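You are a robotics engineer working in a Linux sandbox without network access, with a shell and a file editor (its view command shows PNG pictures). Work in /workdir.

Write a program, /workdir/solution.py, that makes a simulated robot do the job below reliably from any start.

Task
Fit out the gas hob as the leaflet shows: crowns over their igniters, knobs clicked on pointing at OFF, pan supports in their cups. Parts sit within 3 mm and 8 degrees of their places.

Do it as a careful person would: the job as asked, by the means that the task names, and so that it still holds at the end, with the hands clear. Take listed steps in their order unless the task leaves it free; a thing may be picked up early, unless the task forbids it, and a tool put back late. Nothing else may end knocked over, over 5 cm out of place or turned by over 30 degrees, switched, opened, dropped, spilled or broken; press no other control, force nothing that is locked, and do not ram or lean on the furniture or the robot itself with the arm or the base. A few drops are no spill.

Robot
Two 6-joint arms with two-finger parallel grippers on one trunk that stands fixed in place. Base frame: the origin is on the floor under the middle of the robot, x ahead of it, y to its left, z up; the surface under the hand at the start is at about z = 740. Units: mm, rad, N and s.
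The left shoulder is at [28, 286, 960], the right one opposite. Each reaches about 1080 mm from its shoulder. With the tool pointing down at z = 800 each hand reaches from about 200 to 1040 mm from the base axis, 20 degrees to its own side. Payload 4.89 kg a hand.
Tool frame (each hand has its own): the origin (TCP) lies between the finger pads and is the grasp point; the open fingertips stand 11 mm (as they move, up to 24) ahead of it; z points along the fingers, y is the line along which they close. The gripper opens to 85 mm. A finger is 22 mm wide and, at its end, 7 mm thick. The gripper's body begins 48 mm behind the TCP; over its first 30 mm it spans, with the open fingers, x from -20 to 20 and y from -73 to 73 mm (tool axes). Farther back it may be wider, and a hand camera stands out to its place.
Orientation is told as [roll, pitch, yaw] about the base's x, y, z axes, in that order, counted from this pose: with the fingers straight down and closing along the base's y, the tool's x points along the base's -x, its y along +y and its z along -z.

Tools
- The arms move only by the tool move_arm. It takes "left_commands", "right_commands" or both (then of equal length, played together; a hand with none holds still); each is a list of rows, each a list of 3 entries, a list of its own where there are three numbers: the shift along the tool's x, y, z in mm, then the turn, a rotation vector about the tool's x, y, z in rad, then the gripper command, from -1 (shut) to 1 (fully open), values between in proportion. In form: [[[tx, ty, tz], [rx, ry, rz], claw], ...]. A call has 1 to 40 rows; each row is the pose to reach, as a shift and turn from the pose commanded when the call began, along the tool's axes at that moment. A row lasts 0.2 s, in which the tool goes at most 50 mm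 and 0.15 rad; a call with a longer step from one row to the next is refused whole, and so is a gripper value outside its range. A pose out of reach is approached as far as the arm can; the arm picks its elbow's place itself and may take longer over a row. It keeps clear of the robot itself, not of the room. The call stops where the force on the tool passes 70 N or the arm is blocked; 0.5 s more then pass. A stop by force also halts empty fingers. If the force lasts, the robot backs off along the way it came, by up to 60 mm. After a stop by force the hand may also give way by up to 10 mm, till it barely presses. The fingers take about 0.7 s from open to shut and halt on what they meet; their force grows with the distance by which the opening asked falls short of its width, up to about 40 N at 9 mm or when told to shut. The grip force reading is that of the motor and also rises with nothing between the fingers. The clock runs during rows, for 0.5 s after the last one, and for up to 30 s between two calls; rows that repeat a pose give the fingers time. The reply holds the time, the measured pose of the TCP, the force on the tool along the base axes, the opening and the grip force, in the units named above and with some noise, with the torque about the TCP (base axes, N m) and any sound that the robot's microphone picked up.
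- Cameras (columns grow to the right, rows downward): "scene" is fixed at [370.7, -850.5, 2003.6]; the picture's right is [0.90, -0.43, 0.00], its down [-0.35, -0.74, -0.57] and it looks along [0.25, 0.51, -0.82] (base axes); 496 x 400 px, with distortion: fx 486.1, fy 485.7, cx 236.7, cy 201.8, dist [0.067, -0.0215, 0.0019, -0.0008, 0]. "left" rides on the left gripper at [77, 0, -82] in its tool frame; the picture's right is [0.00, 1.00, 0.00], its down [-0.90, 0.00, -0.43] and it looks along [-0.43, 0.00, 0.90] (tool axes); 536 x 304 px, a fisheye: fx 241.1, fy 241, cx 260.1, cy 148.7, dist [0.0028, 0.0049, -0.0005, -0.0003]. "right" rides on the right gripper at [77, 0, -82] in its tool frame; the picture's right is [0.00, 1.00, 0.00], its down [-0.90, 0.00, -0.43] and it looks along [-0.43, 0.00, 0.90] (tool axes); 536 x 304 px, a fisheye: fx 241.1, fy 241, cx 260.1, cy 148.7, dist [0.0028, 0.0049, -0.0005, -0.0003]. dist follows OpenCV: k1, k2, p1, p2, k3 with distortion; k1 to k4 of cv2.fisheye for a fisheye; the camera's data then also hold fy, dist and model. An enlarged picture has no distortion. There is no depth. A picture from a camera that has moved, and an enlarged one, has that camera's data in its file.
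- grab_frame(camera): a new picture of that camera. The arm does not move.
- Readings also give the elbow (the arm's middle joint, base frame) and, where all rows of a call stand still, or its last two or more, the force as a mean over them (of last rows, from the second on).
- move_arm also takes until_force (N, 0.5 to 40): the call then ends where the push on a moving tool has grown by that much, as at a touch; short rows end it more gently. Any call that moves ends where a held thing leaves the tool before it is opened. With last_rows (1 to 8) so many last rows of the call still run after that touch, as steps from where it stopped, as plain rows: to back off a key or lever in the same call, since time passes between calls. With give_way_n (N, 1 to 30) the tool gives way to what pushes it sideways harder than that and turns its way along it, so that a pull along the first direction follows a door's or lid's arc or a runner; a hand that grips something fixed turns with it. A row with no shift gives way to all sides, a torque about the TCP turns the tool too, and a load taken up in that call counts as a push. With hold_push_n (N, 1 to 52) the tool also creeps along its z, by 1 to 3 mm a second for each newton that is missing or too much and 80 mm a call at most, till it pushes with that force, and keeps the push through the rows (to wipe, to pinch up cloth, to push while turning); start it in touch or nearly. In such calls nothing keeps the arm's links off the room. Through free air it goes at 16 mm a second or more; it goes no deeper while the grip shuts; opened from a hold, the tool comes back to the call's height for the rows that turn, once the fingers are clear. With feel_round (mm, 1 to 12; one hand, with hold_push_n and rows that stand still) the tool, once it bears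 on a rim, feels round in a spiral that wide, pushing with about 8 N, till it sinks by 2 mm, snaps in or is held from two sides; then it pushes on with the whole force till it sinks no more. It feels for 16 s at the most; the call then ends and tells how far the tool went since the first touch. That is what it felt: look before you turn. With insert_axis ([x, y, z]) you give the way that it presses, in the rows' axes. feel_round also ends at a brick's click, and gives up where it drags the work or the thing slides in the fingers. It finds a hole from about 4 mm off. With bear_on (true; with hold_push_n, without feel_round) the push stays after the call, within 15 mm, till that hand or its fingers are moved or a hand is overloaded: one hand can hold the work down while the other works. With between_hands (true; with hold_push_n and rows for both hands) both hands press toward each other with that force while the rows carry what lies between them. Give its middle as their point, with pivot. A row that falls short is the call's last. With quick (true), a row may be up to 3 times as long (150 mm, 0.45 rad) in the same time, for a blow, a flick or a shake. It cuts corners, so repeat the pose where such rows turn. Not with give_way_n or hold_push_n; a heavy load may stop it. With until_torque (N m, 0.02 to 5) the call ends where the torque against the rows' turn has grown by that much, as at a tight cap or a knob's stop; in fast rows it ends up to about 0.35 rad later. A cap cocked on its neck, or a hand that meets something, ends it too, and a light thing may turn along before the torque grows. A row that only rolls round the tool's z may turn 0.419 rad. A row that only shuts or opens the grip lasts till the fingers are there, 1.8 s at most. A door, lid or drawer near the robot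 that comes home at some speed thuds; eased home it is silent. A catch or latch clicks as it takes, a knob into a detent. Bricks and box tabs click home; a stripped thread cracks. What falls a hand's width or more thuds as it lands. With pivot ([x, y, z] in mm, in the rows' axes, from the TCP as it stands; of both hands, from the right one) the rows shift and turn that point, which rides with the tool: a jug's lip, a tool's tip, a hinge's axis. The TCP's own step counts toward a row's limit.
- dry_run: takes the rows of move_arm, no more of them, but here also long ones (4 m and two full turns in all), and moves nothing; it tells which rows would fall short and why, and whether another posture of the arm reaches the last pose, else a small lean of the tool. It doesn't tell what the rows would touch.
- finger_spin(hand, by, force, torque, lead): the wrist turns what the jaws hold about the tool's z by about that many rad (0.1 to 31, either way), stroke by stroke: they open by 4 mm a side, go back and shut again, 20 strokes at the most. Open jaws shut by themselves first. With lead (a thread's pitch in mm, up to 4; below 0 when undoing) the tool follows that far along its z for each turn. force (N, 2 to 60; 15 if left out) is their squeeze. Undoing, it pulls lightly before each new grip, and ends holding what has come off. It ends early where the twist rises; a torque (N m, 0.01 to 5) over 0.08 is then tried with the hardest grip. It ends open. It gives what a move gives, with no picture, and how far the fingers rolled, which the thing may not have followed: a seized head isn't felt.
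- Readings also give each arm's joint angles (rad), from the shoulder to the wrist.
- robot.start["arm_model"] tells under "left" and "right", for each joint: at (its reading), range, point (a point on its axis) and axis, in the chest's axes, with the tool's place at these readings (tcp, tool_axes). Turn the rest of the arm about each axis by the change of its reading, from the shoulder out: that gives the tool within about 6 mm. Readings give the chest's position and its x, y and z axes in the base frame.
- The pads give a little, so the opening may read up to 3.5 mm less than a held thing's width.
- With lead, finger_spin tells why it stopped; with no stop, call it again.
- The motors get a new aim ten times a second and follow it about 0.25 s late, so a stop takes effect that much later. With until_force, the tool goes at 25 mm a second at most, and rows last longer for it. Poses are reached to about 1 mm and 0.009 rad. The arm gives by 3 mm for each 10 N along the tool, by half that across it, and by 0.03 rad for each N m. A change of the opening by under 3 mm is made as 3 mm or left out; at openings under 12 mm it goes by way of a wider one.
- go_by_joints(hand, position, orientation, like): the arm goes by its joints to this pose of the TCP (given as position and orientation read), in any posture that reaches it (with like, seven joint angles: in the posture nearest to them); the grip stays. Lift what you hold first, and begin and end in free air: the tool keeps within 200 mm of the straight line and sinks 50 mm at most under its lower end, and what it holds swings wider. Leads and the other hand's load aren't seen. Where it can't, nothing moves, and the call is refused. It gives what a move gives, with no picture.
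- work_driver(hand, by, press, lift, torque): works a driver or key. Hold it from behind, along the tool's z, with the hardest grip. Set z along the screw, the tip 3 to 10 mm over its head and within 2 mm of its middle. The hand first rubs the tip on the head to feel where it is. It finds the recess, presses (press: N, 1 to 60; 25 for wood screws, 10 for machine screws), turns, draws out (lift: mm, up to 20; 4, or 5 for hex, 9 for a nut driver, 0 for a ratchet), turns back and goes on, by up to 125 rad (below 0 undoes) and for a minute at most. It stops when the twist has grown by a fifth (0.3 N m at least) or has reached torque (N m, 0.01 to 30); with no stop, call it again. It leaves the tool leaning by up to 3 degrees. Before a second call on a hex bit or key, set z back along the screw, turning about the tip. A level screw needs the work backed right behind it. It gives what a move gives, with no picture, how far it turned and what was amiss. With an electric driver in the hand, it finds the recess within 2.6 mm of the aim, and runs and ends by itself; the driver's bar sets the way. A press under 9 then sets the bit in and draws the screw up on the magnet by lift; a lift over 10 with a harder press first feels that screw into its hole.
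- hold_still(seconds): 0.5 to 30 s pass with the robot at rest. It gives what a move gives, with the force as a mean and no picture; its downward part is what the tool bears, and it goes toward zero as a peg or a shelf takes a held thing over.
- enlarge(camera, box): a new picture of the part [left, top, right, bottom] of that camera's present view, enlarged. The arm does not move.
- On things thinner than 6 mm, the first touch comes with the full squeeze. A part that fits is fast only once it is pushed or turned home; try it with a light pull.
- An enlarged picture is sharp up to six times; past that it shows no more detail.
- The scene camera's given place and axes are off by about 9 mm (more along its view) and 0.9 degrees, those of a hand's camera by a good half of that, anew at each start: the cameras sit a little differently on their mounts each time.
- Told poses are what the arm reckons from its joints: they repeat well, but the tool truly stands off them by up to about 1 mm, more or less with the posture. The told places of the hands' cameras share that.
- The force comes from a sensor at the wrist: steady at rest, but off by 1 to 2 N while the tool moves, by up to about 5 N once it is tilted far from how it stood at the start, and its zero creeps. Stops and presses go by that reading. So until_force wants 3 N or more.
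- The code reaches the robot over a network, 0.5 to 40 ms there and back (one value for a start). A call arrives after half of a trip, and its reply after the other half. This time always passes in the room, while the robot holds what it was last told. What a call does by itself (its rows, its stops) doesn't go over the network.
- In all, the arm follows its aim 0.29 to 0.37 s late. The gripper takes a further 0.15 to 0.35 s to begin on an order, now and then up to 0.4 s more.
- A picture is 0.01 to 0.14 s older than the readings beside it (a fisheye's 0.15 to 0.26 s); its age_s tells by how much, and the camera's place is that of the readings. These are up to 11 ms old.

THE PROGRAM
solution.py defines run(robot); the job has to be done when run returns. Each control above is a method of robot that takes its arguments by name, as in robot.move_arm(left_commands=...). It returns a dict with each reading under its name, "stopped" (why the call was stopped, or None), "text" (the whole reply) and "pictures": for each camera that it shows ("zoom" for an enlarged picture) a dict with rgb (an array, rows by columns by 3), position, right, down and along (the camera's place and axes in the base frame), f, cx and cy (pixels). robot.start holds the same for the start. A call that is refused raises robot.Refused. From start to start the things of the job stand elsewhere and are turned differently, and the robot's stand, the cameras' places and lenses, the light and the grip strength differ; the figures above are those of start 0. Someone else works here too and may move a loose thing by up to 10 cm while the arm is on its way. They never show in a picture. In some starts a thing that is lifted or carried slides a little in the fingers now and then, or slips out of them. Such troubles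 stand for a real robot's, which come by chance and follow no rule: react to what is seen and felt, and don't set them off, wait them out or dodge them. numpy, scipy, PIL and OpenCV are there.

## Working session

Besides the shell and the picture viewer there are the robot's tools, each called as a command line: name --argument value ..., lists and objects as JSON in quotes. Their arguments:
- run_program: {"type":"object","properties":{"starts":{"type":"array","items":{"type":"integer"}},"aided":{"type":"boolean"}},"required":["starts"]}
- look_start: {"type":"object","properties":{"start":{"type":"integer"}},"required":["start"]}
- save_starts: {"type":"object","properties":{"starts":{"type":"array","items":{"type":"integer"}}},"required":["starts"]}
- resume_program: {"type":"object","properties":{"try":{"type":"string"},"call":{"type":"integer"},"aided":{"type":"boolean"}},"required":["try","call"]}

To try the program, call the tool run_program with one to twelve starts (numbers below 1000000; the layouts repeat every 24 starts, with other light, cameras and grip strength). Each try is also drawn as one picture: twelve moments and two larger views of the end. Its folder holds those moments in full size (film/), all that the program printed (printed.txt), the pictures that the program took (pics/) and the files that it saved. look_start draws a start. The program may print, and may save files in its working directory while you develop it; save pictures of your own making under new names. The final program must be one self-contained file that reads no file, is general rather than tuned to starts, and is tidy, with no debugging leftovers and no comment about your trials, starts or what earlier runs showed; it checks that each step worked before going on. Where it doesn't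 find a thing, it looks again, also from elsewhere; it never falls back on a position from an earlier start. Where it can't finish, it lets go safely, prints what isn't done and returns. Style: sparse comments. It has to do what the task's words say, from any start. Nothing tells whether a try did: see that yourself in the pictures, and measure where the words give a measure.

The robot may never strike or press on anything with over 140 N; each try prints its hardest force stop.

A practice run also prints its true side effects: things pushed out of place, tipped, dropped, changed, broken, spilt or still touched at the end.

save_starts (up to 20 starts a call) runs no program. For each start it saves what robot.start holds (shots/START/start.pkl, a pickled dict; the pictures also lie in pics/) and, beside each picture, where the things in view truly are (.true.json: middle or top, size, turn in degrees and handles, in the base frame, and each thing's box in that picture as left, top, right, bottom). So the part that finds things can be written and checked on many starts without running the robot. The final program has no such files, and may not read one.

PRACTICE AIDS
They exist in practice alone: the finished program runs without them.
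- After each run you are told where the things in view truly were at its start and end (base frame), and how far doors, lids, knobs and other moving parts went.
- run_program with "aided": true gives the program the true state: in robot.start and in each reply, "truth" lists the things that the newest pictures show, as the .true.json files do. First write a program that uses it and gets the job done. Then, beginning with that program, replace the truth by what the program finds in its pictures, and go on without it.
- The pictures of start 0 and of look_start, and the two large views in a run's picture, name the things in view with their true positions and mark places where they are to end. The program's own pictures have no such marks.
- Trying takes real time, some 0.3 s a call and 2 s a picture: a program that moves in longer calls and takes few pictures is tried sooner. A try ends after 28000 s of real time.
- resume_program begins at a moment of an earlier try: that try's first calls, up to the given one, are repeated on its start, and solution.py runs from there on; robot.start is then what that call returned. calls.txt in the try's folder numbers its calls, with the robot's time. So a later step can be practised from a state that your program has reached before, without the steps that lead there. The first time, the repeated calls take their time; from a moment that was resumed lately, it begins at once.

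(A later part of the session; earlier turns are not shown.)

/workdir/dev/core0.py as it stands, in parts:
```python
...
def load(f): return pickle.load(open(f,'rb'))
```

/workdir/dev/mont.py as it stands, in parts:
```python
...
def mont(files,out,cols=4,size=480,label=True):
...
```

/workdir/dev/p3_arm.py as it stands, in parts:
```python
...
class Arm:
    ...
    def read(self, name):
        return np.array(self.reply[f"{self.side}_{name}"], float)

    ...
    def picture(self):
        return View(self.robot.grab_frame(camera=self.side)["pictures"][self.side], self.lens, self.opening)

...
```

```bash
cd /workdir; ls; ls dev runs; cat dev/p1_models.py
```

```text
dev
pics
runs
shots
solution.py
start0
v
dev:
base.py
core0.py
e1.py
e2.py
e3.py
meas2.py
meas3.py
meas4.py
meas5.py
meas_hob.py
meas_hob2.py
mont.py
p1_models.py
p2_vision.py
p3_arm.py
p4_test.py
rough.py
xhob.npy
xhob2.npy

runs:
003_start1
004_start0
005_start0
006_start0
007_start0
007_start1
007_start12
007_start13
007_start15
007_start17
007_start18
007_start23
007_start3
007_start39
007_start5
007_start6
"""Fits out a gas hob in the leaflet's order: crowns, caps, bezels, knobs, pan supports.

Poses are 4x4 matrices in mm. A part's frame lies under its middle with z up; the hob's
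frame lies in the middle of its plate with x pointing from the knobs to the burners.
"""
from functools import lru_cache

import cv2
import numpy as np
from numpy.linalg import inv, norm
from scipy.spatial.transform import Rotation

TABLE = -42.4
BURNERS = {"large": (76.7, -108.1, 33.0), "medium": (136.5, 108.1, 27.0), "small": (-37.6, 108.1, 21.0)}
SPINDLES = [(-175.4, y) for y in (75.0, 0.0, -75.0)]
SUPPORTS = {"long": (49.4, 108.1, 166.7), "square": (76.8, -108.1, 86.1)}
SUPPORT_SIDE = 86.1
CUPS = [(x + a * half, y + b * SUPPORT_SIDE) for x, y, half in SUPPORTS.values() for a in (-1, 1) for b in (-1, 1)]

DOWN = np.diag([-1.0, 1.0, -1.0, 1.0])
CAMERA = np.array([[0, -0.9032, -0.4293, 77], [1, 0, 0, 0], [0, -0.4293, 0.9032, -82], [0, 0, 0, 1]])


# ---------------------------------------------------------------- geometry

def frame(shift=(0, 0, 0), turn=(0, 0, 0)):
    pose = np.eye(4)
    pose[:3, :3] = Rotation.from_rotvec(turn).as_matrix()
    pose[:3, 3] = shift
    return pose


def spin(angle):
    return frame(turn=(0, 0, angle))


def raised(pose, height):
    return frame((0, 0, height)) @ pose


def apply(pose, points):
    return np.asarray(points, float) @ pose[:3, :3].T + pose[:3, 3]


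def turn_of(pose):
    return Rotation.from_matrix(pose[:3, :3]).as_rotvec()


def yaw_of(pose):
    return np.arctan2(pose[1, 0], pose[0, 0])


def tilt_of(pose):
    return np.arccos(np.clip(pose[2, 2], -1, 1))


def blend(a, b, share):
    step = inv(a) @ b
    return a @ frame(step[:3, 3] * share, turn_of(step) * share)


def gap(a, b):
    return norm(a[:3, 3] - b[:3, 3]), norm(turn_of(inv(a) @ b))


def unit(vectors):
    return vectors / (norm(vectors, axis=-1, keepdims=True) + 1e-9)


class Shape:
    """Upright tubes and boxes, and points along the edges that a picture shows of them.

    A dark edge counts only where it is the outline, and is darker on its inner side.
    """

    def __init__(self):
        self.tubes, self.boxes, self.pins = [], [], []
        self.points, self.tangents, self.dark = np.zeros((0, 3)), np.zeros((0, 3)), np.zeros(0, bool)

    def add_edge(self, points, tangents, dark):
        self.points = np.vstack([self.points, points])
        self.tangents = np.vstack([self.tangents, tangents])
        self.dark = np.r_[self.dark, [dark] * len(points)]

    def circle(self, x, y, z, r, dark=False, count=None):
        a = np.linspace(0, 2 * np.pi, count or int(16 + 1.6 * r), endpoint=False) + 0.03
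        self.add_edge(np.c_[x + r * np.cos(a), y + r * np.sin(a), z + 0 * a], np.c_[-np.sin(a), np.cos(a), 0 * a], dark)

    def line(self, start, end, dark=False, pitch=2.0):
        along = np.subtract(end, start, dtype=float)
        count = max(2, int(norm(along) / pitch))
        self.add_edge(start + (np.arange(count)[:, None] + 0.5) / count * along, np.tile(unit(along), (count, 1)), dark)

    def tube(self, x, y, inner, outer, low, high):
        self.tubes.append((x, y, inner, outer, low, high))

    def box(self, a, b):
        self.boxes.append((np.minimum(a, b), np.maximum(a, b)))

    def drum(self, x, y, r, low, high, dark, inner=0):
        self.tube(x, y, inner, r, low, high)
        self.circle(x, y, low, r, dark)
        self.circle(x, y, high, r, dark)

    def pin(self, x, y, r, low, high, dark):
        self.tube(x, y, 0, r, low, high)
        self.pins.append((x, y, r, low + 2, high - 1, dark))

    def bar(self, a, b, pitch):
        self.box(a, b)
        for z in (a[2], b[2]):
            corners = [(a[0], a[1], z), (b[0], a[1], z), (b[0], b[1], z), (a[0], b[1], z)]
            for k in range(4):
                self.line(corners[k - 1], corners[k], True, pitch)

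    def edges(self, eye):
        points, tangents, dark = [self.points], [self.tangents], [self.dark]
        for x, y, r, low, high, is_dark in self.pins:
            bearing = np.arctan2(eye[1] - y, eye[0] - x)
            spread = np.arccos(min(1, r / np.hypot(eye[0] - x, eye[1] - y)))
            for a in (bearing - spread, bearing + spread):
                points.append(np.linspace((x + r * np.cos(a), y + r * np.sin(a), low),
                                          (x + r * np.cos(a), y + r * np.sin(a), high), 8))
                tangents.append(np.tile((0.0, 0.0, 1.0), (8, 1)))
                dark.append(np.full(8, is_dark))
        return np.vstack(points), np.vstack(tangents), np.concatenate(dark)

    def hides(self, points, eye, slack=0.25):
        """Tells for each point whether a solid lies between it and the eye."""
        way = eye - points
        way[np.abs(way) < 1e-9] = 1e-9
        hidden = np.zeros(len(points), bool)
        for low, high in self.boxes:
            a, b = (low + slack - points) / way, (high - slack - points) / way
            hidden |= np.minimum(np.maximum(a, b).min(1), 1) > np.maximum(np.minimum(a, b).max(1), 0)
        flat = (way[:, :2] ** 2).sum(1)
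        for x, y, inner, outer, low, high in self.tubes:
            offset = points[:, :2] - (x, y)
            middle = -(offset * way[:, :2]).sum(1) / flat
            miss = ((offset + middle[:, None] * way[:, :2]) ** 2).sum(1)
            a, b = (low + slack / 3 - points[:, 2]) / way[:, 2], (high - slack / 3 - points[:, 2]) / way[:, 2]
            enter, leave = np.maximum(np.minimum(a, b), 0), np.minimum(np.maximum(a, b), 1)
            chords = []
            for r in (outer - slack, inner and inner + slack):
                half = np.sqrt(np.maximum(r * r - miss, 0) / flat)
                chords.append(np.maximum(np.minimum(leave, middle + half) - np.maximum(enter, middle - half), 0))
            hidden |= chords[0] - chords[1] > 1e-9
        return hidden


# ---------------------------------------------------------------- models

def hob_shape(with_seats):
    shape = Shape()
    for x, y in CUPS:
        shape.tube(x, y, 5.35, 8.95, 0, 3.0)
        shape.tube(x, y, 6.9, 8.95, 0, 4.75)
        for z, r in ((0, 8.95), (4.75, 8.95), (0, 5.35), (3.0, 5.35)):
            shape.circle(x, y, z, r, True)
    for x, y in SPINDLES:
        shape.drum(x, y, 8.95, 0, 6.2, True)
        shape.tube(x, y, 0, 7.4, 0, 7.8)
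        shape.drum(x + 27, y, 2.2, -0.2, 0, True)
        if with_seats:
            shape.pin(x, y, 3, 8, 23, False)
            shape.circle(x, y, 24, 2)
        else:
            shape.tube(x, y, 0, 3.6, 0, 24)
    for x, y, r in BURNERS.values() if with_seats else ():
        shape.drum(x, y, r + 0.85, 0, 8, False, r - 3.6)
        shape.tube(x, y, r - 5.1, r + 0.85, 0, 6.5)
        for z, inner in ((8, r - 3.6), (6.5, r - 5.1), (0, r - 5.1)):
            shape.circle(x, y, z, inner)
        shape.pin(x - r - 7.5, y, 2.7, 0, 19.5, False)
        shape.circle(x - r - 7.5, y, 23.1, 1)
    return shape


def crown_shape(r):
    shape = Shape()
    shape.tube(0, 0, r - 10.1, r - 5.5, 0, 7)
    shape.tube(0, 0, r - 10.1, r - 0.1, 7, 13)
    shape.tube(0, 0, r - 9.7, r - 0.4, 13, 20)
    shape.circle(0, 0, 20, r - 0.45, count=90)
    for z, radius in ((0, r - 10.1), (7, r - 0.1), (13, r - 10.1)):
        shape.circle(0, 0, z, radius)
    shape.drum(-r - 7.5, 0, 6.7, 7, 12, False, 3.6)
    shape.circle(-r - 7.5, 0, 12, 3.6)
    return shape


def cap_shape(r):
    shape = Shape()
    shape.tube(0, 0, 0, r - 12.5, 0, 8)
    shape.drum(0, 0, r + 0.1, 8, 11.8, True)
    return shape


def bezel_shape():
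    shape = Shape()
    shape.tube(0, 0, 9.4, 21, 0, 7)
    shape.drum(0, 0, 21, 0, 8, False, 10.4)
    for z, r in ((8, 10.4), (7, 9.4), (0, 9.4)):
        shape.circle(0, 0, z, r)
    return shape


def knob_shape():
    shape = Shape()
    shape.drum(0, 0, 17.75, 0, 12.1, True)
    shape.bar((-16.4, -5.4, 11), (16.4, 5.4, 27.5), 2)
    mark = [(5.4, -1.3, 28.1), (14.5, -1.3, 28.1), (14.5, 1.3, 28.1), (5.4, 1.3, 28.1)]
    for k in range(4):
        shape.line(mark[k - 1], mark[k], pitch=0.7)
    return shape


def support_shape(half, burners):
    shape, side = Shape(), SUPPORT_SIDE
    for x in (-half, 0, half) if len(burners) > 1 else (-half, half):
        shape.bar((x - 3.8, -side - 3.8, 31.2), (x + 3.8, side + 3.8, 39), 6)
    for s in (-1, 1):
        shape.bar((-half - 3.8, s * side - 3.8, 31.2), (half + 3.8, s * side + 3.8, 39), 6)
        shape.bar((s * (burners[-1] + 26), -3, 36.5), (s * (half + 2.6), 3, 46.8), 6)
        for x in burners:
            shape.bar((x - 3, s * 26, 36.5), (x + 3, s * (side + 2.6), 46.8), 6)
        for x in (-half, half):
            shape.pin(x, s * side, 4.4, 0, 31.2, True)
    if len(burners) > 1:
        shape.bar((burners[0] + 26, -3, 36.5), (burners[1] - 26, 3, 46.8), 6)
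    return shape


def fingertip(opening):
    """How far the fingertips stand ahead of the TCP."""
    return 11.5 + 57.15 * (np.sqrt(1 - (opening / 114.3 - 0.095) ** 2) - 0.761)


@lru_cache(maxsize=None)
def gripper_shape(opening):
    shape, tip, pad = Shape(), fingertip(opening), opening / 2
    for s in (-1, 1):
        shape.box((-11.5, s * (pad - 0.5), tip - 38), (11.5, s * (pad + 7.5), tip))
        shape.box((-11.5, s * (pad + 5), tip - 55), (11.5, s * (pad + 17), tip - 12))
        shape.box((-20, s * (pad + 1), tip - 60), (20, s * (pad + 30), tip - 39))
        shape.box((-20, s * min(pad + 1, 12), -85), (20, s * (62 + pad / 4), tip - 56))
    shape.box((-38, -40, -150), (38, 40, -62))
    return shape


HOB_MARKS, HOB = hob_shape(False), hob_shape(True)
```

```bash
cd /workdir; cat dev/p2_vision.py
```

```text
# ---------------------------------------------------------------- pictures

class View:
    """A picture of a hand camera; lens holds that camera's place on its mount and its scale error."""

    def __init__(self, picture, lens, opening):
        self.picture, self.lens, self.gripper = picture, lens, gripper_shape(round(opening))
        self.told = frame(picture["position"])
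        self.told[:3, :3] = Rotation.from_matrix(np.c_[picture["right"], picture["down"], picture["along"]]).as_matrix()
        self.tool = self.told @ inv(CAMERA)
        self.image = np.sqrt(np.asarray(picture["rgb"], np.float32) + 4)
        self.gradient = gradients(self.image, 1.0)

    @property
    def pose(self):
        return self.told @ frame(self.lens[:3], self.lens[3:6])

    def project(self, points):
        return project(self.picture, points, 1 + self.lens[6])

    def clear(self, points, margin=5):
        """Tells which points (camera frame) lie in the picture and clear of the fingers."""
        height, width = self.image.shape[:2]
        u, v = self.project(points).T
        seen = (u > margin) & (u < width - 1 - margin) & (v > margin) & (v < height - 1 - margin)
        seen &= unit(points)[:, 2] > 0.5
        mount = inv(self.tool) @ self.pose
        seen[seen] = ~self.gripper.hides(apply(mount, points[seen]), mount[:3, 3])
        return seen

    def edges(self, shape, pose, others=()):
        """The visible edge points of a shape, with their pixels, normals and signs of contrast."""
        local = inv(self.pose) @ pose
        eye = inv(local)[:3, 3]
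        points, tangents, dark = shape.edges(eye)
        keep = np.flatnonzero(self.clear(apply(local, points)))
        keep = keep[~shape.hides(points[keep], eye)]
        for other, place in others:
            into = inv(place) @ pose
            keep = keep[~other.hides(apply(into, points[keep]), apply(into, eye), -0.3)]
        points, tangents, dark = points[keep], tangents[keep], dark[keep]
        across = np.cross(unit(points - eye), tangents)
        keep = norm(across, axis=1) > 0.3
        across = 0.4 * unit(across)
        pixels = self.project(apply(local, points))
        along = unit(self.project(apply(local, points + 0.2 * tangents)) - pixels)
        normals, signs = np.c_[-along[:, 1], along[:, 0]], np.zeros(len(points))
        if dark.any():
            ahead, behind = (shape.hides(eye + 1.5 * (points + s * across - eye), eye, 0) for s in (1, -1))
            keep &= ~dark | (ahead != behind)
            side = np.sign(((self.project(apply(local, points + across)) - pixels) * normals).sum(1))
            signs = dark * side * np.where(ahead, -1, 1)
        return points[keep], pixels[keep], normals[keep], signs[keep]

    def nearest_edges(self, pixels, normals, signs, reach):
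        """Searches along each normal; gives the offset of the best edge and its strength."""
        steps = np.arange(-np.ceil(reach) - 1, np.ceil(reach) + 1.1, 0.5)
        u, v = ((pixels[:, k, None] + steps * normals[:, k, None]).astype(np.float32) for k in (0, 1))
        gu, gv = (cv2.remap(g, u, v, cv2.INTER_CUBIC) for g in self.gradient)
        nu, nv = normals[:, 0, None, None], normals[:, 1, None, None]
        across = gu * nu + gv * nv
        size = norm(across, axis=2) * (across.sum(2) * signs[:, None] >= 0)
        inner = size[:, 1:-1]
        peaks = (inner >= size[:, :-2]) & (inner > size[:, 2:]) & (inner > 1.5 * norm(gu * nv - gv * nu, axis=2)[:, 1:-1])
        score = peaks * np.minimum(inner, 1 + 0.2 * inner) * np.exp(-(steps[1:-1] / reach) ** 2)
        best, rows = score.argmax(1) + 1, np.arange(len(pixels))
        before, peak, after = size[rows, best - 1], size[rows, best], size[rows, best + 1]
        offsets = steps[best] + np.clip(0.25 * (before - after) / np.minimum(before - 2 * peak + after, -1e-6), -0.5, 0.5)
        return offsets, peak * (score.max(1) > 0)

    def pixels_per_mm(self, pose, points):
        return self.picture["f"] / np.median(norm(apply(pose, points) - self.pose[:3, 3], axis=1))


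def project(picture, points, scale=1.0):
    x, y, z = np.atleast_2d(points).T
    if picture.get("model") == "fisheye":
        r = np.hypot(x, y) + 1e-9
        angle = np.arctan2(r, z)
        gain = angle * np.polyval(np.r_[picture["dist"][::-1], 1], angle ** 2) / r
    else:
        gain = 1 / np.maximum(z, 1)
    return np.c_[picture["cx"] + scale * picture["f"] * gain * x,
                 picture["cy"] + scale * picture.get("fy", picture["f"]) * gain * y]


def gradients(image, blur):
    smooth = cv2.GaussianBlur(image, (0, 0), blur)
    return cv2.Sobel(smooth, cv2.CV_32F, 1, 0) / 8, cv2.Sobel(smooth, cv2.CV_32F, 0, 1) / 8


def edge_field(gu, gv, faint):
    """Per pixel: the edge's doubled direction, then the direction towards the brighter side."""
    power = (gu * gu + gv * gv).sum(2) + faint ** 2
    root = np.sqrt(3 * power)
    return np.dstack([(gu * gu - gv * gv).sum(2) / power, 2 * (gu * gv).sum(2) / power, gu.sum(2) / root, gv.sum(2) / root])


def adjust(views, shape, place, spread, reaches, others=()):
    """Finds the values x, within their spread, at which the shape at place(x, view number) meets the pictures' edges."""
    spread = np.asarray(spread, float)
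    x = np.zeros(len(spread))
    for reach in reaches:
        found = []
        for k, view in enumerate(views):
            pose = place(x, k)
            points, pixels, normals, signs = view.edges(shape, pose, others)
            if len(points) >= 8:
                span = np.clip(reach * view.pixels_per_mm(pose, points), 1.5, 40)
                offsets, strength = view.nearest_edges(pixels, normals, signs, span)
                good = strength > 0.12
                found.append((k, points[good], (pixels + offsets[:, None] * normals)[good], normals[good],
                              np.sqrt(np.minimum(strength[good] / 0.6, 1))))
        if sum(len(item[1]) for item in found) < 8:
            break

        def misses(values):
            parts = []
            for k, points, targets, normals, weights in found:
                pose = place(values, k)
                pixels = views[k].project(apply(inv(views[k].pose) @ pose, points))
                parts.append(weights * ((pixels - targets) * normals).sum(1))
            return np.concatenate(parts)

        miss = misses(x)
        slopes = np.stack([(misses(x + step) - miss) / 1e-3 for step in np.diag(spread * 1e-3)], 1)
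        for _ in range(4):
            weights = 0.25 / (1 + (miss / max(0.5, 1.5 * np.median(np.abs(miss)))) ** 2)
            x = x - spread * np.linalg.solve(slopes.T @ (slopes * weights[:, None]) + np.eye(len(x)),
                                             slopes.T @ (weights * miss) + x / spread)
            miss = misses(x)
    place(x, 0)
    return x


def agreement(views, shape, pose, others=()):
    """The share of the shape's visible edges that the pictures show, and the number of points tried."""
    hits = []
    for view in views:
        points, pixels, normals, signs = view.edges(shape, pose, others)
        if len(points):
            near = max(1.0, 0.35 * view.pixels_per_mm(pose, points))
            offsets, strength = view.nearest_edges(pixels, normals, signs, 1.5 * near)
            hits.extend((np.abs(offsets) < near) * np.clip(strength / 0.15 - 0.7, 0, 1))
    return (np.mean(hits) if len(hits) >= 20 else 0.0), len(hits)


def plan_view(view, plane, xs, ys):
    """The picture as seen from above on a plane's grid (rows along y), and where it is valid."""
    local = inv(view.pose) @ plane

    def grid(step):
        x, y = np.meshgrid(xs[::step], ys[::step])
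        return apply(local, np.c_[x.ravel(), y.ravel(), np.zeros(x.size)]), x.shape

    points, size = grid(1)
    pixels = view.project(points).astype(np.float32).reshape(*size, 2)
    coarse, small = grid(4)
    valid = cv2.erode(view.clear(coarse, 2).reshape(small).astype(np.uint8), np.ones((3, 3), np.uint8))
    return cv2.remap(view.image, pixels, None, cv2.INTER_LINEAR), cv2.resize(valid, size[::-1], interpolation=cv2.INTER_NEAREST)


def peaks_of(score, apart, least, count):
    tops = (score >= cv2.dilate(score, np.ones((2 * apart + 1,) * 2, np.uint8))) & (score > least)
    rows, columns = np.nonzero(tops)
    order = np.argsort(-score[rows, columns])[:count]
    return rows[order], columns[order]


def spot_hob(view, level):
    """Matches the dark cups and spindle bosses; gives the hob's rough pose and how many of them agree."""
    xs, ys = (view.pose[k, 3] + np.arange(-500, 600, 2.0) for k in (0, 1))
    image, valid = plan_view(view, frame((0, 0, level)), xs, ys)
    grey = cv2.GaussianBlur(image.mean(2), (0, 0), 1)
    around = cv2.morphologyEx(grey, cv2.MORPH_CLOSE, cv2.getStructuringElement(cv2.MORPH_ELLIPSE, (19, 19)))
    dark = cv2.GaussianBlur(1 - grey / np.maximum(around, 1), (0, 0), 3)
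    ring = np.zeros((25, 25), np.uint8)
    cv2.circle(ring, (12, 12), 11, 1)
    rows, columns = peaks_of((dark - cv2.dilate(dark, ring)) * valid, 6, 0.04, 30)
    spots = xs[columns] + 1j * ys[rows]
    marks = np.array(CUPS + SPINDLES) @ (1, 1j)
    best = None, 0
    for a, b in zip(*np.triu_indices(len(marks), 1)):
        turns = (spots[None, :] - spots[:, None]) / (marks[b] - marks[a])
        for i, j in zip(*np.nonzero(np.abs(np.abs(turns) - 1) < 0.07)):
            apart = np.abs((spots[i] + (marks - marks[a]) * turns[i, j])[:, None] - spots)
            near = apart.min(1) < 8
            if near.sum() > best[1]:
                mine, theirs = marks[near], spots[apart.argmin(1)[near]]
                angle = np.angle(((theirs - theirs.mean()) * np.conj(mine - mine.mean())).sum())
                middle = theirs.mean() - mine.mean() * np.exp(1j * angle)
                best = frame((middle.real, middle.imag, level), (0, 0, angle)), near.sum()
    return best
```

```bash
cd /workdir; cat dev/p3_arm.py; cat dev/p4_test.py
```

```text
# ---------------------------------------------------------------- arms

class Trouble(Exception):
    """A step did not work out."""


class Arm:
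    UPPER, FORE, SIDE, WRIST, TOOL = 425.0, 392.0, 134.0, 100.0, 242.0

    def __init__(self, robot, side):
        self.robot, self.side, self.reply = robot, side, robot.start
        self.mirror = np.diag([1.0, -1.0 if side == "left" else 1.0, 1.0, 1.0])
        self.base = np.add(robot.start["arm_model"][side]["point"][0], robot.start["chest position"])
        self.aim, self.claw = self.tool, 1.0
        self.lens, self.fisheye = np.zeros(7), robot.start["pictures"][side]
        self.hob = None

    def read(self, name):
        return np.array(self.reply[f"{self.side}_{name}"], float)

    @property
    def tool(self):
        turn = Rotation.from_euler("xyz", self.read("orientation")).as_rotvec()
        return frame(self.read("position"), turn) @ DOWN

    @property
    def opening(self):
        return float(self.read("width"))

    def posture(self, pose):
        """Heading, lean, swing and roll of the wrist, and the TCP's distance and height (left arm mirrored)."""
        local = self.mirror @ frame(-self.base) @ pose @ self.mirror
        x, z, at = local[:3, 0], local[:3, 2], local[:3, 3]
        wrist = at - self.TOOL * z
        heading = np.arctan2(wrist[1], wrist[0]) - np.arcsin(min(1, self.SIDE / np.hypot(*wrist[:2])))
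        out, across = spin(heading)[:3, 0], spin(heading)[:3, 1]
        lean, swing = np.arctan2(z @ out, -z[2]), np.arcsin(z @ across)
        back = -np.cos(lean) * out - (0, 0, np.sin(lean))
        return np.array([heading, lean, swing, np.arctan2(x @ np.cross(z, back), x @ back), at @ out, at[2]])

    def pose_of(self, posture):
        heading, lean, swing, roll, out, height = posture
        local = frame(turn=(0, -lean, 0)) @ frame(turn=(swing, 0, 0)) @ DOWN @ spin(roll)
        local[:3, 3] = out, self.SIDE + self.TOOL * np.sin(swing), height
        return frame(self.base) @ self.mirror @ spin(heading) @ local @ self.mirror

    def spare(self, pose):
        """The reach left over at a pose, negative where the arm can't take it."""
        _, lean, swing, roll, out, height = self.posture(pose)
        length = self.TOOL * np.cos(swing)
        stretch = np.hypot(out - length * np.sin(lean) - self.WRIST * np.cos(lean),
                           height + length * np.cos(lean) - self.WRIST * np.sin(lean))
        if abs(roll) > 3.0 or stretch < 200:
            return -1.0
        return self.UPPER + self.FORE - 3 - stretch

    def wrist_points(self, pose):
        """The lowest points of the wrist's housings and of the forearm's end."""
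        heading, lean, swing, _, out, height = self.posture(pose)
        centre = np.array([out, 0, height]) - self.TOOL * np.cos(swing) * np.array([np.sin(lean), 0, -np.cos(lean)])
        joint = centre - self.WRIST * np.array([np.cos(lean), 0, np.sin(lean)])
        middles = [centre + (0, self.SIDE, 0)] + [joint + (0, y, 0) for y in (self.SIDE + 20, 70, -20)] + [joint - (90, 0, 0)]
        around = [(0, 0, -45)] + [(40 * np.cos(a), 40 * np.sin(a), -25) for a in np.arange(6) * np.pi / 3]
        points = (np.array(middles)[:, None] + np.array(around)).reshape(-1, 3)
        return apply(frame(self.base) @ self.mirror @ spin(heading), points)

    def swing_to(self, start, end, step=45.0):
        """Poses along a smooth way round the shoulder that keeps the wrist within its range."""
        a, b = self.posture(start), self.posture(end)
        change = np.abs(b - a)
        length = change[0] * max(a[4], b[4]) + np.hypot(change[4], change[5]) + self.TOOL * change[2]
        count = int(max(length / step, change[:4].sum() * 45 / (0.135 * step)) * 1.25) + 2
        shares = np.interp(np.arange(1, count + 1) / count, (0, 0.2, 0.8, 1), (0, 0.125, 0.875, 1))
        return [self.pose_of(a + share * (b - a)) for share in shares[:-1]] + [end]

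    @staticmethod
    def line_to(start, end, step=40.0):
        distance, angle = gap(start, end)
        count = int(max(distance / step, angle / 0.12)) + 1
        return [blend(start, end, k / count) for k in range(1, count + 1)]

    def move(self, poses, opening=None, free=True, **options):
        """Runs through the poses; gives the reason if it was stopped. Free moves also track the arm's lasting offset."""
        if opening is not None:
            self.claw = float(np.clip(opening / 42.5 - 1, -1, 1))
        poses = list(poses)
        while poses:
            steps = [inv(self.aim) @ pose for pose in poses[:40]]
            count = next((k for k, step in enumerate(steps) if norm(turn_of(step)) > 2.8), len(steps))
            rows = [[step[:3, 3].tolist(), turn_of(step).tolist(), self.claw] for step in steps[:count]]
            try:
                self.reply = self.robot.move_arm(**{f"{self.side}_commands": rows}, **options)
            except self.robot.Refused as refusal:
                raise Trouble(f"a move was refused ({refusal})") from refusal
            self.aim, poses = poses[count - 1], poses[count:]
            distance, angle = gap(self.aim, self.tool)
            if self.reply["stopped"]:
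                self.aim = self.tool
                return self.reply["stopped"]
            if free and (distance > 10 or angle > 0.05):
                self.aim = self.tool
                return "fell short"
            if free:
                self.aim = blend(self.aim, self.tool, 0.8 if distance > 1.5 or angle > 0.01 else 0.2)
        return None

    def set_opening(self, opening, free=True):
        return self.move([self.aim] * 2, opening, free)

    def picture(self):
        return View(self.robot.grab_frame(camera=self.side)["pictures"][self.side], self.lens, self.opening)

    def enlarge(self, box):
        reply = self.robot.enlarge(camera=self.side, box=[int(round(edge)) for edge in box])
        return View(reply["pictures"]["zoom"], self.lens, self.opening)

    def close_up(self, points, margin):
        """An enlarged picture that holds the points with a margin in mm, as far as the camera sees them."""
        local = apply(inv(self.tool @ CAMERA @ frame(self.lens[:3], self.lens[3:6])), np.atleast_2d(points))
        pixels = project(self.fisheye, local)
        size = np.array(self.fisheye["rgb"].shape[1::-1])
        half = np.clip(np.ptp(pixels, axis=0).max() / 2 + margin * self.fisheye["f"] / norm(local, axis=1).min(), 30, 135)
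        middle = np.clip((pixels.min(0) + pixels.max(0)) / 2, half, size - half)
        return self.enlarge(np.r_[middle - half, middle + half])

    def viewpoint(self, target, distance, roll, lean):
        """The pose, leaning as asked or further out, that puts the target in the clear part of the picture."""
        sight = CAMERA[:3, 3] + distance * np.array([-0.26, 0, 0.966])
        for lean in np.arange(lean, 1.0, 0.05):
            pose = self.pose_of([0, lean, 0, roll, 600, 0])
            for _ in range(5):
                pose[:3, 3] = target - pose[:3, :3] @ sight
                posture = self.posture(pose)
                pose = self.pose_of([posture[0], lean, 0, roll, *posture[4:]])
            if self.spare(pose) > 8:
                return pose
        return None


class Job:
    def __init__(self, robot):
        self.robot = robot
        self.arms = [Arm(robot, side) for side in ("right", "left")]
        self.hob = None

    def travel(self, arm, pose, opening=None):
        level = max(arm.aim[2, 3], pose[2, 3])
        a, b = (raised(p, level - p[2, 3]) for p in (arm.aim, pose))
        if arm.spare(a) < 0: a = arm.aim
        if arm.spare(b) < 0: b = pose
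        stop = arm.move(arm.line_to(arm.aim, a) + arm.swing_to(a, b) + arm.line_to(b, pose) + [pose], opening)
        print(arm.side, stop, np.round(gap(pose, arm.tool), 3), arm.posture(pose).round(2), arm.read("joint angles"))

    def park(self, arm):
        self.travel(arm, arm.pose_of([-0.65, 0, 0, 0, 400, 90]))

    def calibrate(self, arm):
        views = []
        for x, y, distance, roll, lean in ((-130, 0, 330, 0, -0.25), (-150, 0, 210, 0, 0.35), (-140, 0, 230, -1.4, 0.0), (-150, 0, 210, -2.9, 0.5),
                                           (-150, 0, 210, -2.9, -0.1), (-140, 0, 230, 1.4, 0.1), (80, -30 * arm.mirror[1, 1], 330, 0, -0.1)):
            pose = arm.viewpoint(apply(self.hob, (x, y, 0)), distance, roll, lean)
            if pose is not None:
                self.travel(arm, pose, 85)
                views += [arm.enlarge((110, 10, 280, 180)), arm.enlarge((240, 10, 410, 180))]
        return views

    def run(self):
        import pickle
        for arm in self.arms:
            pose, count = spot_hob(View(arm.fisheye, arm.lens, 85), 782.4)
            print(count, pose[:3, 3], yaw_of(pose))
            if self.hob is None or count > best:
                self.hob, best = pose, count
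        data = {"hob": self.hob}
        self.park(self.arms[1])
        for arm in self.arms:
            data[arm.side] = [v.picture for v in self.calibrate(arm)]
            data[arm.side + "_survey"] = []
            for x, roll, lean in ((-140, 0, -0.25), (80, 0, -0.25), (300, -2.9, 0.25)):
                pose = arm.viewpoint(apply(self.hob, (x, -450 * arm.mirror[1, 1], TABLE)), 350, roll, lean)
                self.travel(arm, pose)
                data[arm.side + "_survey"].append(arm.picture().picture)
            self.park(arm)
        data["scene"] = self.robot.grab_frame(camera="scene")["pictures"]["scene"]
        pickle.dump(data, open("data.pkl", "wb"))


def run(robot):
    Job(robot).run()
```

View /workdir/start0/pics/000_scene.png

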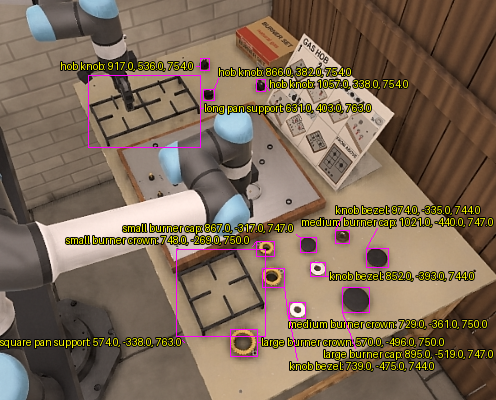

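```bash
cd /workdir; ls runs/007_start0 runs/007_start0/pics runs/005_start0 | head -120; cat dev/mont.py; python3 -c "
import json
d=json.load(open('shots/0/pics/000_scene.true.json'))
print(type(d))
for t in (d if isinstance(d,list) else d.get('things',d)): print(t)
"
```

```text
runs/005_start0:
bez0.pkl
bez0.png
bez1.pkl
bez1.png
bez20.pkl
bez20.png
bez21.pkl
bez21.png
calls.txt
capL0.pkl
capL0.png
capL1.pkl
capL1.png
capS0.pkl
capS0.png
capS1.pkl
capS1.png
crL0.pkl
crL0.png
crL1.pkl
crL1.png
crM0.pkl
crM0.png
crM1.pkl
crM1.png
crS0.pkl
crS0.png
crS1.pkl
crS1.png
cup0.pkl
cup0.png
cup1.pkl
cup1.png
film
film.png
knob0.pkl
knob0.png
knob1.pkl
knob1.png
knob2.pkl
knob2.png
leaf.pkl
leaf.png
leaf2.pkl
leaf2.png
lf00.pkl
lf00.png
lf01.pkl
lf01.png
lf10.pkl
lf10.png
lf11.pkl
lf11.png
lf20.pkl
lf20.png
lf21.pkl
lf21.png
lf30.pkl
lf30.png
lf31.pkl
lf31.png
pics
printed.txt
seatL0.pkl
seatL0.png
seatL1.pkl
seatL1.png
seatM0.pkl
seatM0.png
seatM1.pkl
seatM1.png
seatS0.pkl
seatS0.png
seatS1.pkl
seatS1.png
solution.py
spin0.pkl
spin0.png
spin1.pkl
spin1.png
sq0.pkl
sq0.png
sq1.pkl
sq1.png

runs/007_start0:
calls.txt
data.pkl
film
film.png
pics
printed.txt
solution.py

runs/007_start0/pics:
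000_left.json
000_left.png
000_right.json
000_right.png
000_scene.json
000_scene.png
004_zoom.json
004_zoom.png
005_zoom.json
005_zoom.png
007_zoom.json
007_zoom.png
008_zoom.json
008_zoom.png
011_zoom.json
011_zoom.png
012_zoom.json
012_zoom.png
015_zoom.json
015_zoom.png
016_zoom.json
016_zoom.png
018_zoom.json
018_zoom.png
import sys,cv2,numpy as np,glob,os
def mont(files,out,cols=4,size=480,label=True):
    ims=[]
    for f in files:
        im=cv2.imread(f) if isinstance(f,str) else f
        s=size/max(im.shape[:2]); im=cv2.resize(im,None,fx=s,fy=s,interpolation=cv2.INTER_AREA if s<1 else cv2.INTER_CUBIC)
        ims.append(im)
    H=max(i.shape[0] for i in ims); W=max(i.shape[1] for i in ims)
    rows=(len(ims)+cols-1)//cols
    M=np.zeros((rows*H,cols*W,3),np.uint8)
    for k,im in enumerate(ims):
        if label and isinstance(files[k],str): cv2.putText(im,os.path.basename(files[k])[:-4],(4,16),0,0.55,(0,0,255),1)
        M[k//cols*H:k//cols*H+im.shape[0],k%cols*W:k%cols*W+im.shape[1]]=im
    cv2.imwrite(out,M)
if __name__=='__main__':
    mont(sys.argv[4:],sys.argv[1],int(sys.argv[2]),int(sys.argv[3]))
<class 'dict'>
{'name': 'small burner crown', 'centre': [748.0, -269.0, 750.0], 'size': [41.0, 55.0, 20.0], 'yaw': -154.0, 'tilt': 0, 'foot_top_z': [740.0, 760.0], 'box': [256, 241, 274, 256]}
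{'name': 'small burner cap', 'centre': [867.0, -317.0, 747.0], 'size': [46.0, 46.0, 14.0], 'yaw': -68.0, 'tilt': 0, 'foot_top_z': [740.0, 754.0], 'box': [300, 237, 316, 252]}
{'name': 'medium burner crown', 'centre': [729.0, -361.0, 750.0], 'size': [52.0, 67.0, 20.0], 'yaw': 98.0, 'tilt': 0, 'foot_top_z': [740.0, 760.0], 'box': [262, 268, 284, 287]}
{'name': 'medium burner cap', 'centre': [1021.0, -440.0, 747.0], 'size': [58.0, 58.0, 14.0], 'yaw': -167.0, 'tilt': 0, 'foot_top_z': [740.0, 754.0], 'box': [366, 248, 388, 267]}
{'name': 'large burner crown', 'centre': [570.0, -496.0, 750.0], 'size': [64.0, 79.0, 20.0], 'yaw': 23.0, 'tilt': 0, 'foot_top_z': [740.0, 760.0], 'box': [230, 329, 257, 356]}
{'name': 'large burner cap', 'centre': [895.0, -519.0, 747.0], 'size': [70.0, 70.0, 14.0], 'yaw': 106.0, 'tilt': 0, 'foot_top_z': [740.0, 754.0], 'box': [342, 287, 369, 312]}
{'name': 'knob bezel', 'centre': [974.0, -335.0, 744.0], 'size': [41.0, 41.0, 8.0], 'yaw': 141.0, 'tilt': 0, 'foot_top_z': [740.0, 748.0], 'box': [335, 230, 349, 243]}
{'name': 'knob bezel', 'centre': [852.0, -393.0, 744.0], 'size': [41.0, 41.0, 8.0], 'yaw': 30.0, 'tilt': 0, 'foot_top_z': [740.0, 748.0], 'box': [310, 262, 325, 276]}
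{'name': 'knob bezel', 'centre': [739.0, -475.0, 744.0], 'size': [41.0, 41.0, 8.0], 'yaw': -112.0, 'tilt': 0, 'foot_top_z': [740.0, 748.0], 'box': [289, 302, 305, 318]}
{'name': 'long pan support', 'centre': [631.0, 403.0, 763.0], 'size': [181.0, 342.0, 47.0], 'yaw': -90.0, 'tilt': 0, 'foot_top_z': [740.0, 787.0], 'box': [88, 75, 200, 147]}
{'name': 'square pan support', 'centre': [574.0, -338.0, 763.0], 'size': [181.0, 181.0, 47.0], 'yaw': -91.0, 'tilt': 0, 'foot_top_z': [740.0, 787.0], 'box': [176, 249, 265, 336]}
{'name': 'hob knob', 'centre': [1057.0, 338.0, 754.0], 'size': [35.0, 35.0, 28.0], 'yaw': 169.0, 'tilt': 0, 'foot_top_z': [740.0, 768.0], 'box': [256, 79, 265, 91]}
{'name': 'hob knob', 'centre': [866.0, 382.0, 754.0], 'size': [35.0, 35.0, 28.0], 'yaw': -102.0, 'tilt': 0, 'foot_top_z': [740.0, 768.0], 'box': [203, 89, 214, 100]}
{'name': 'hob knob', 'centre': [917.0, 536.0, 754.0], 'size': [35.0, 35.0, 28.0], 'yaw': -46.0, 'tilt': 0, 'foot_top_z': [740.0, 768.0], 'box': [200, 58, 209, 70]}
```

```bash
cd /workdir; cat > dev/lib.py <<'EOF'
import sys, pickle, json, glob, time, os
src = "".join(open(f"/workdir/dev/{n}").read() for n in sorted(os.listdir("/workdir/dev")) if n[0]=="p" and n[1].isdigit() and n!="p4_test.py")
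exec(compile(src, "solution", "exec"))
sys.path.insert(0,"/workdir/dev")
from mont import mont
def bgr(p): return cv2.cvtColor(np.asarray(p["rgb"] if isinstance(p,dict) else p.picture["rgb"],np.uint8),cv2.COLOR_RGB2BGR)
def truth(S):
    out=[]
    for f in glob.glob(f"/workdir/shots/{S}/pics/*.true.json"):
        d=json.load(open(f))
        if isinstance(d,dict):
            d=[v for v in d.values() if isinstance(v,list)][0]
        for t in d:
            if not any(t["centre"]==o["centre"] for o in out): out.append(t)
    return out
np.set_printoptions(suppress=True,precision=3,linewidth=160)
EOF
cat > /tmp/a.py <<'EOF'
exec(open("/workdir/dev/lib.py").read())
ims=[]
for S in (0,13):
    d=pickle.load(open(f"runs/007_start{S}/data.pkl","rb"))
    ims+=[bgr(p) for p in d["right_survey"]+d["left_survey"]]
mont(ims,"v/a.png",3,536)
print(len(truth(0)))
EOF
python3 /tmp/a.py; python3 dev/mont.py v/b.png 6 268 runs/005_start0/{bez0,bez1,bez20,bez21,capL0,capL1,capS0,capS1,crL0,crL1,crM0,crM1,crS0,crS1,knob0,knob1,knob2,cup0,seatL0,seatL1,seatS0,spin0,spin1,sq0}.png
```

```text
14
```

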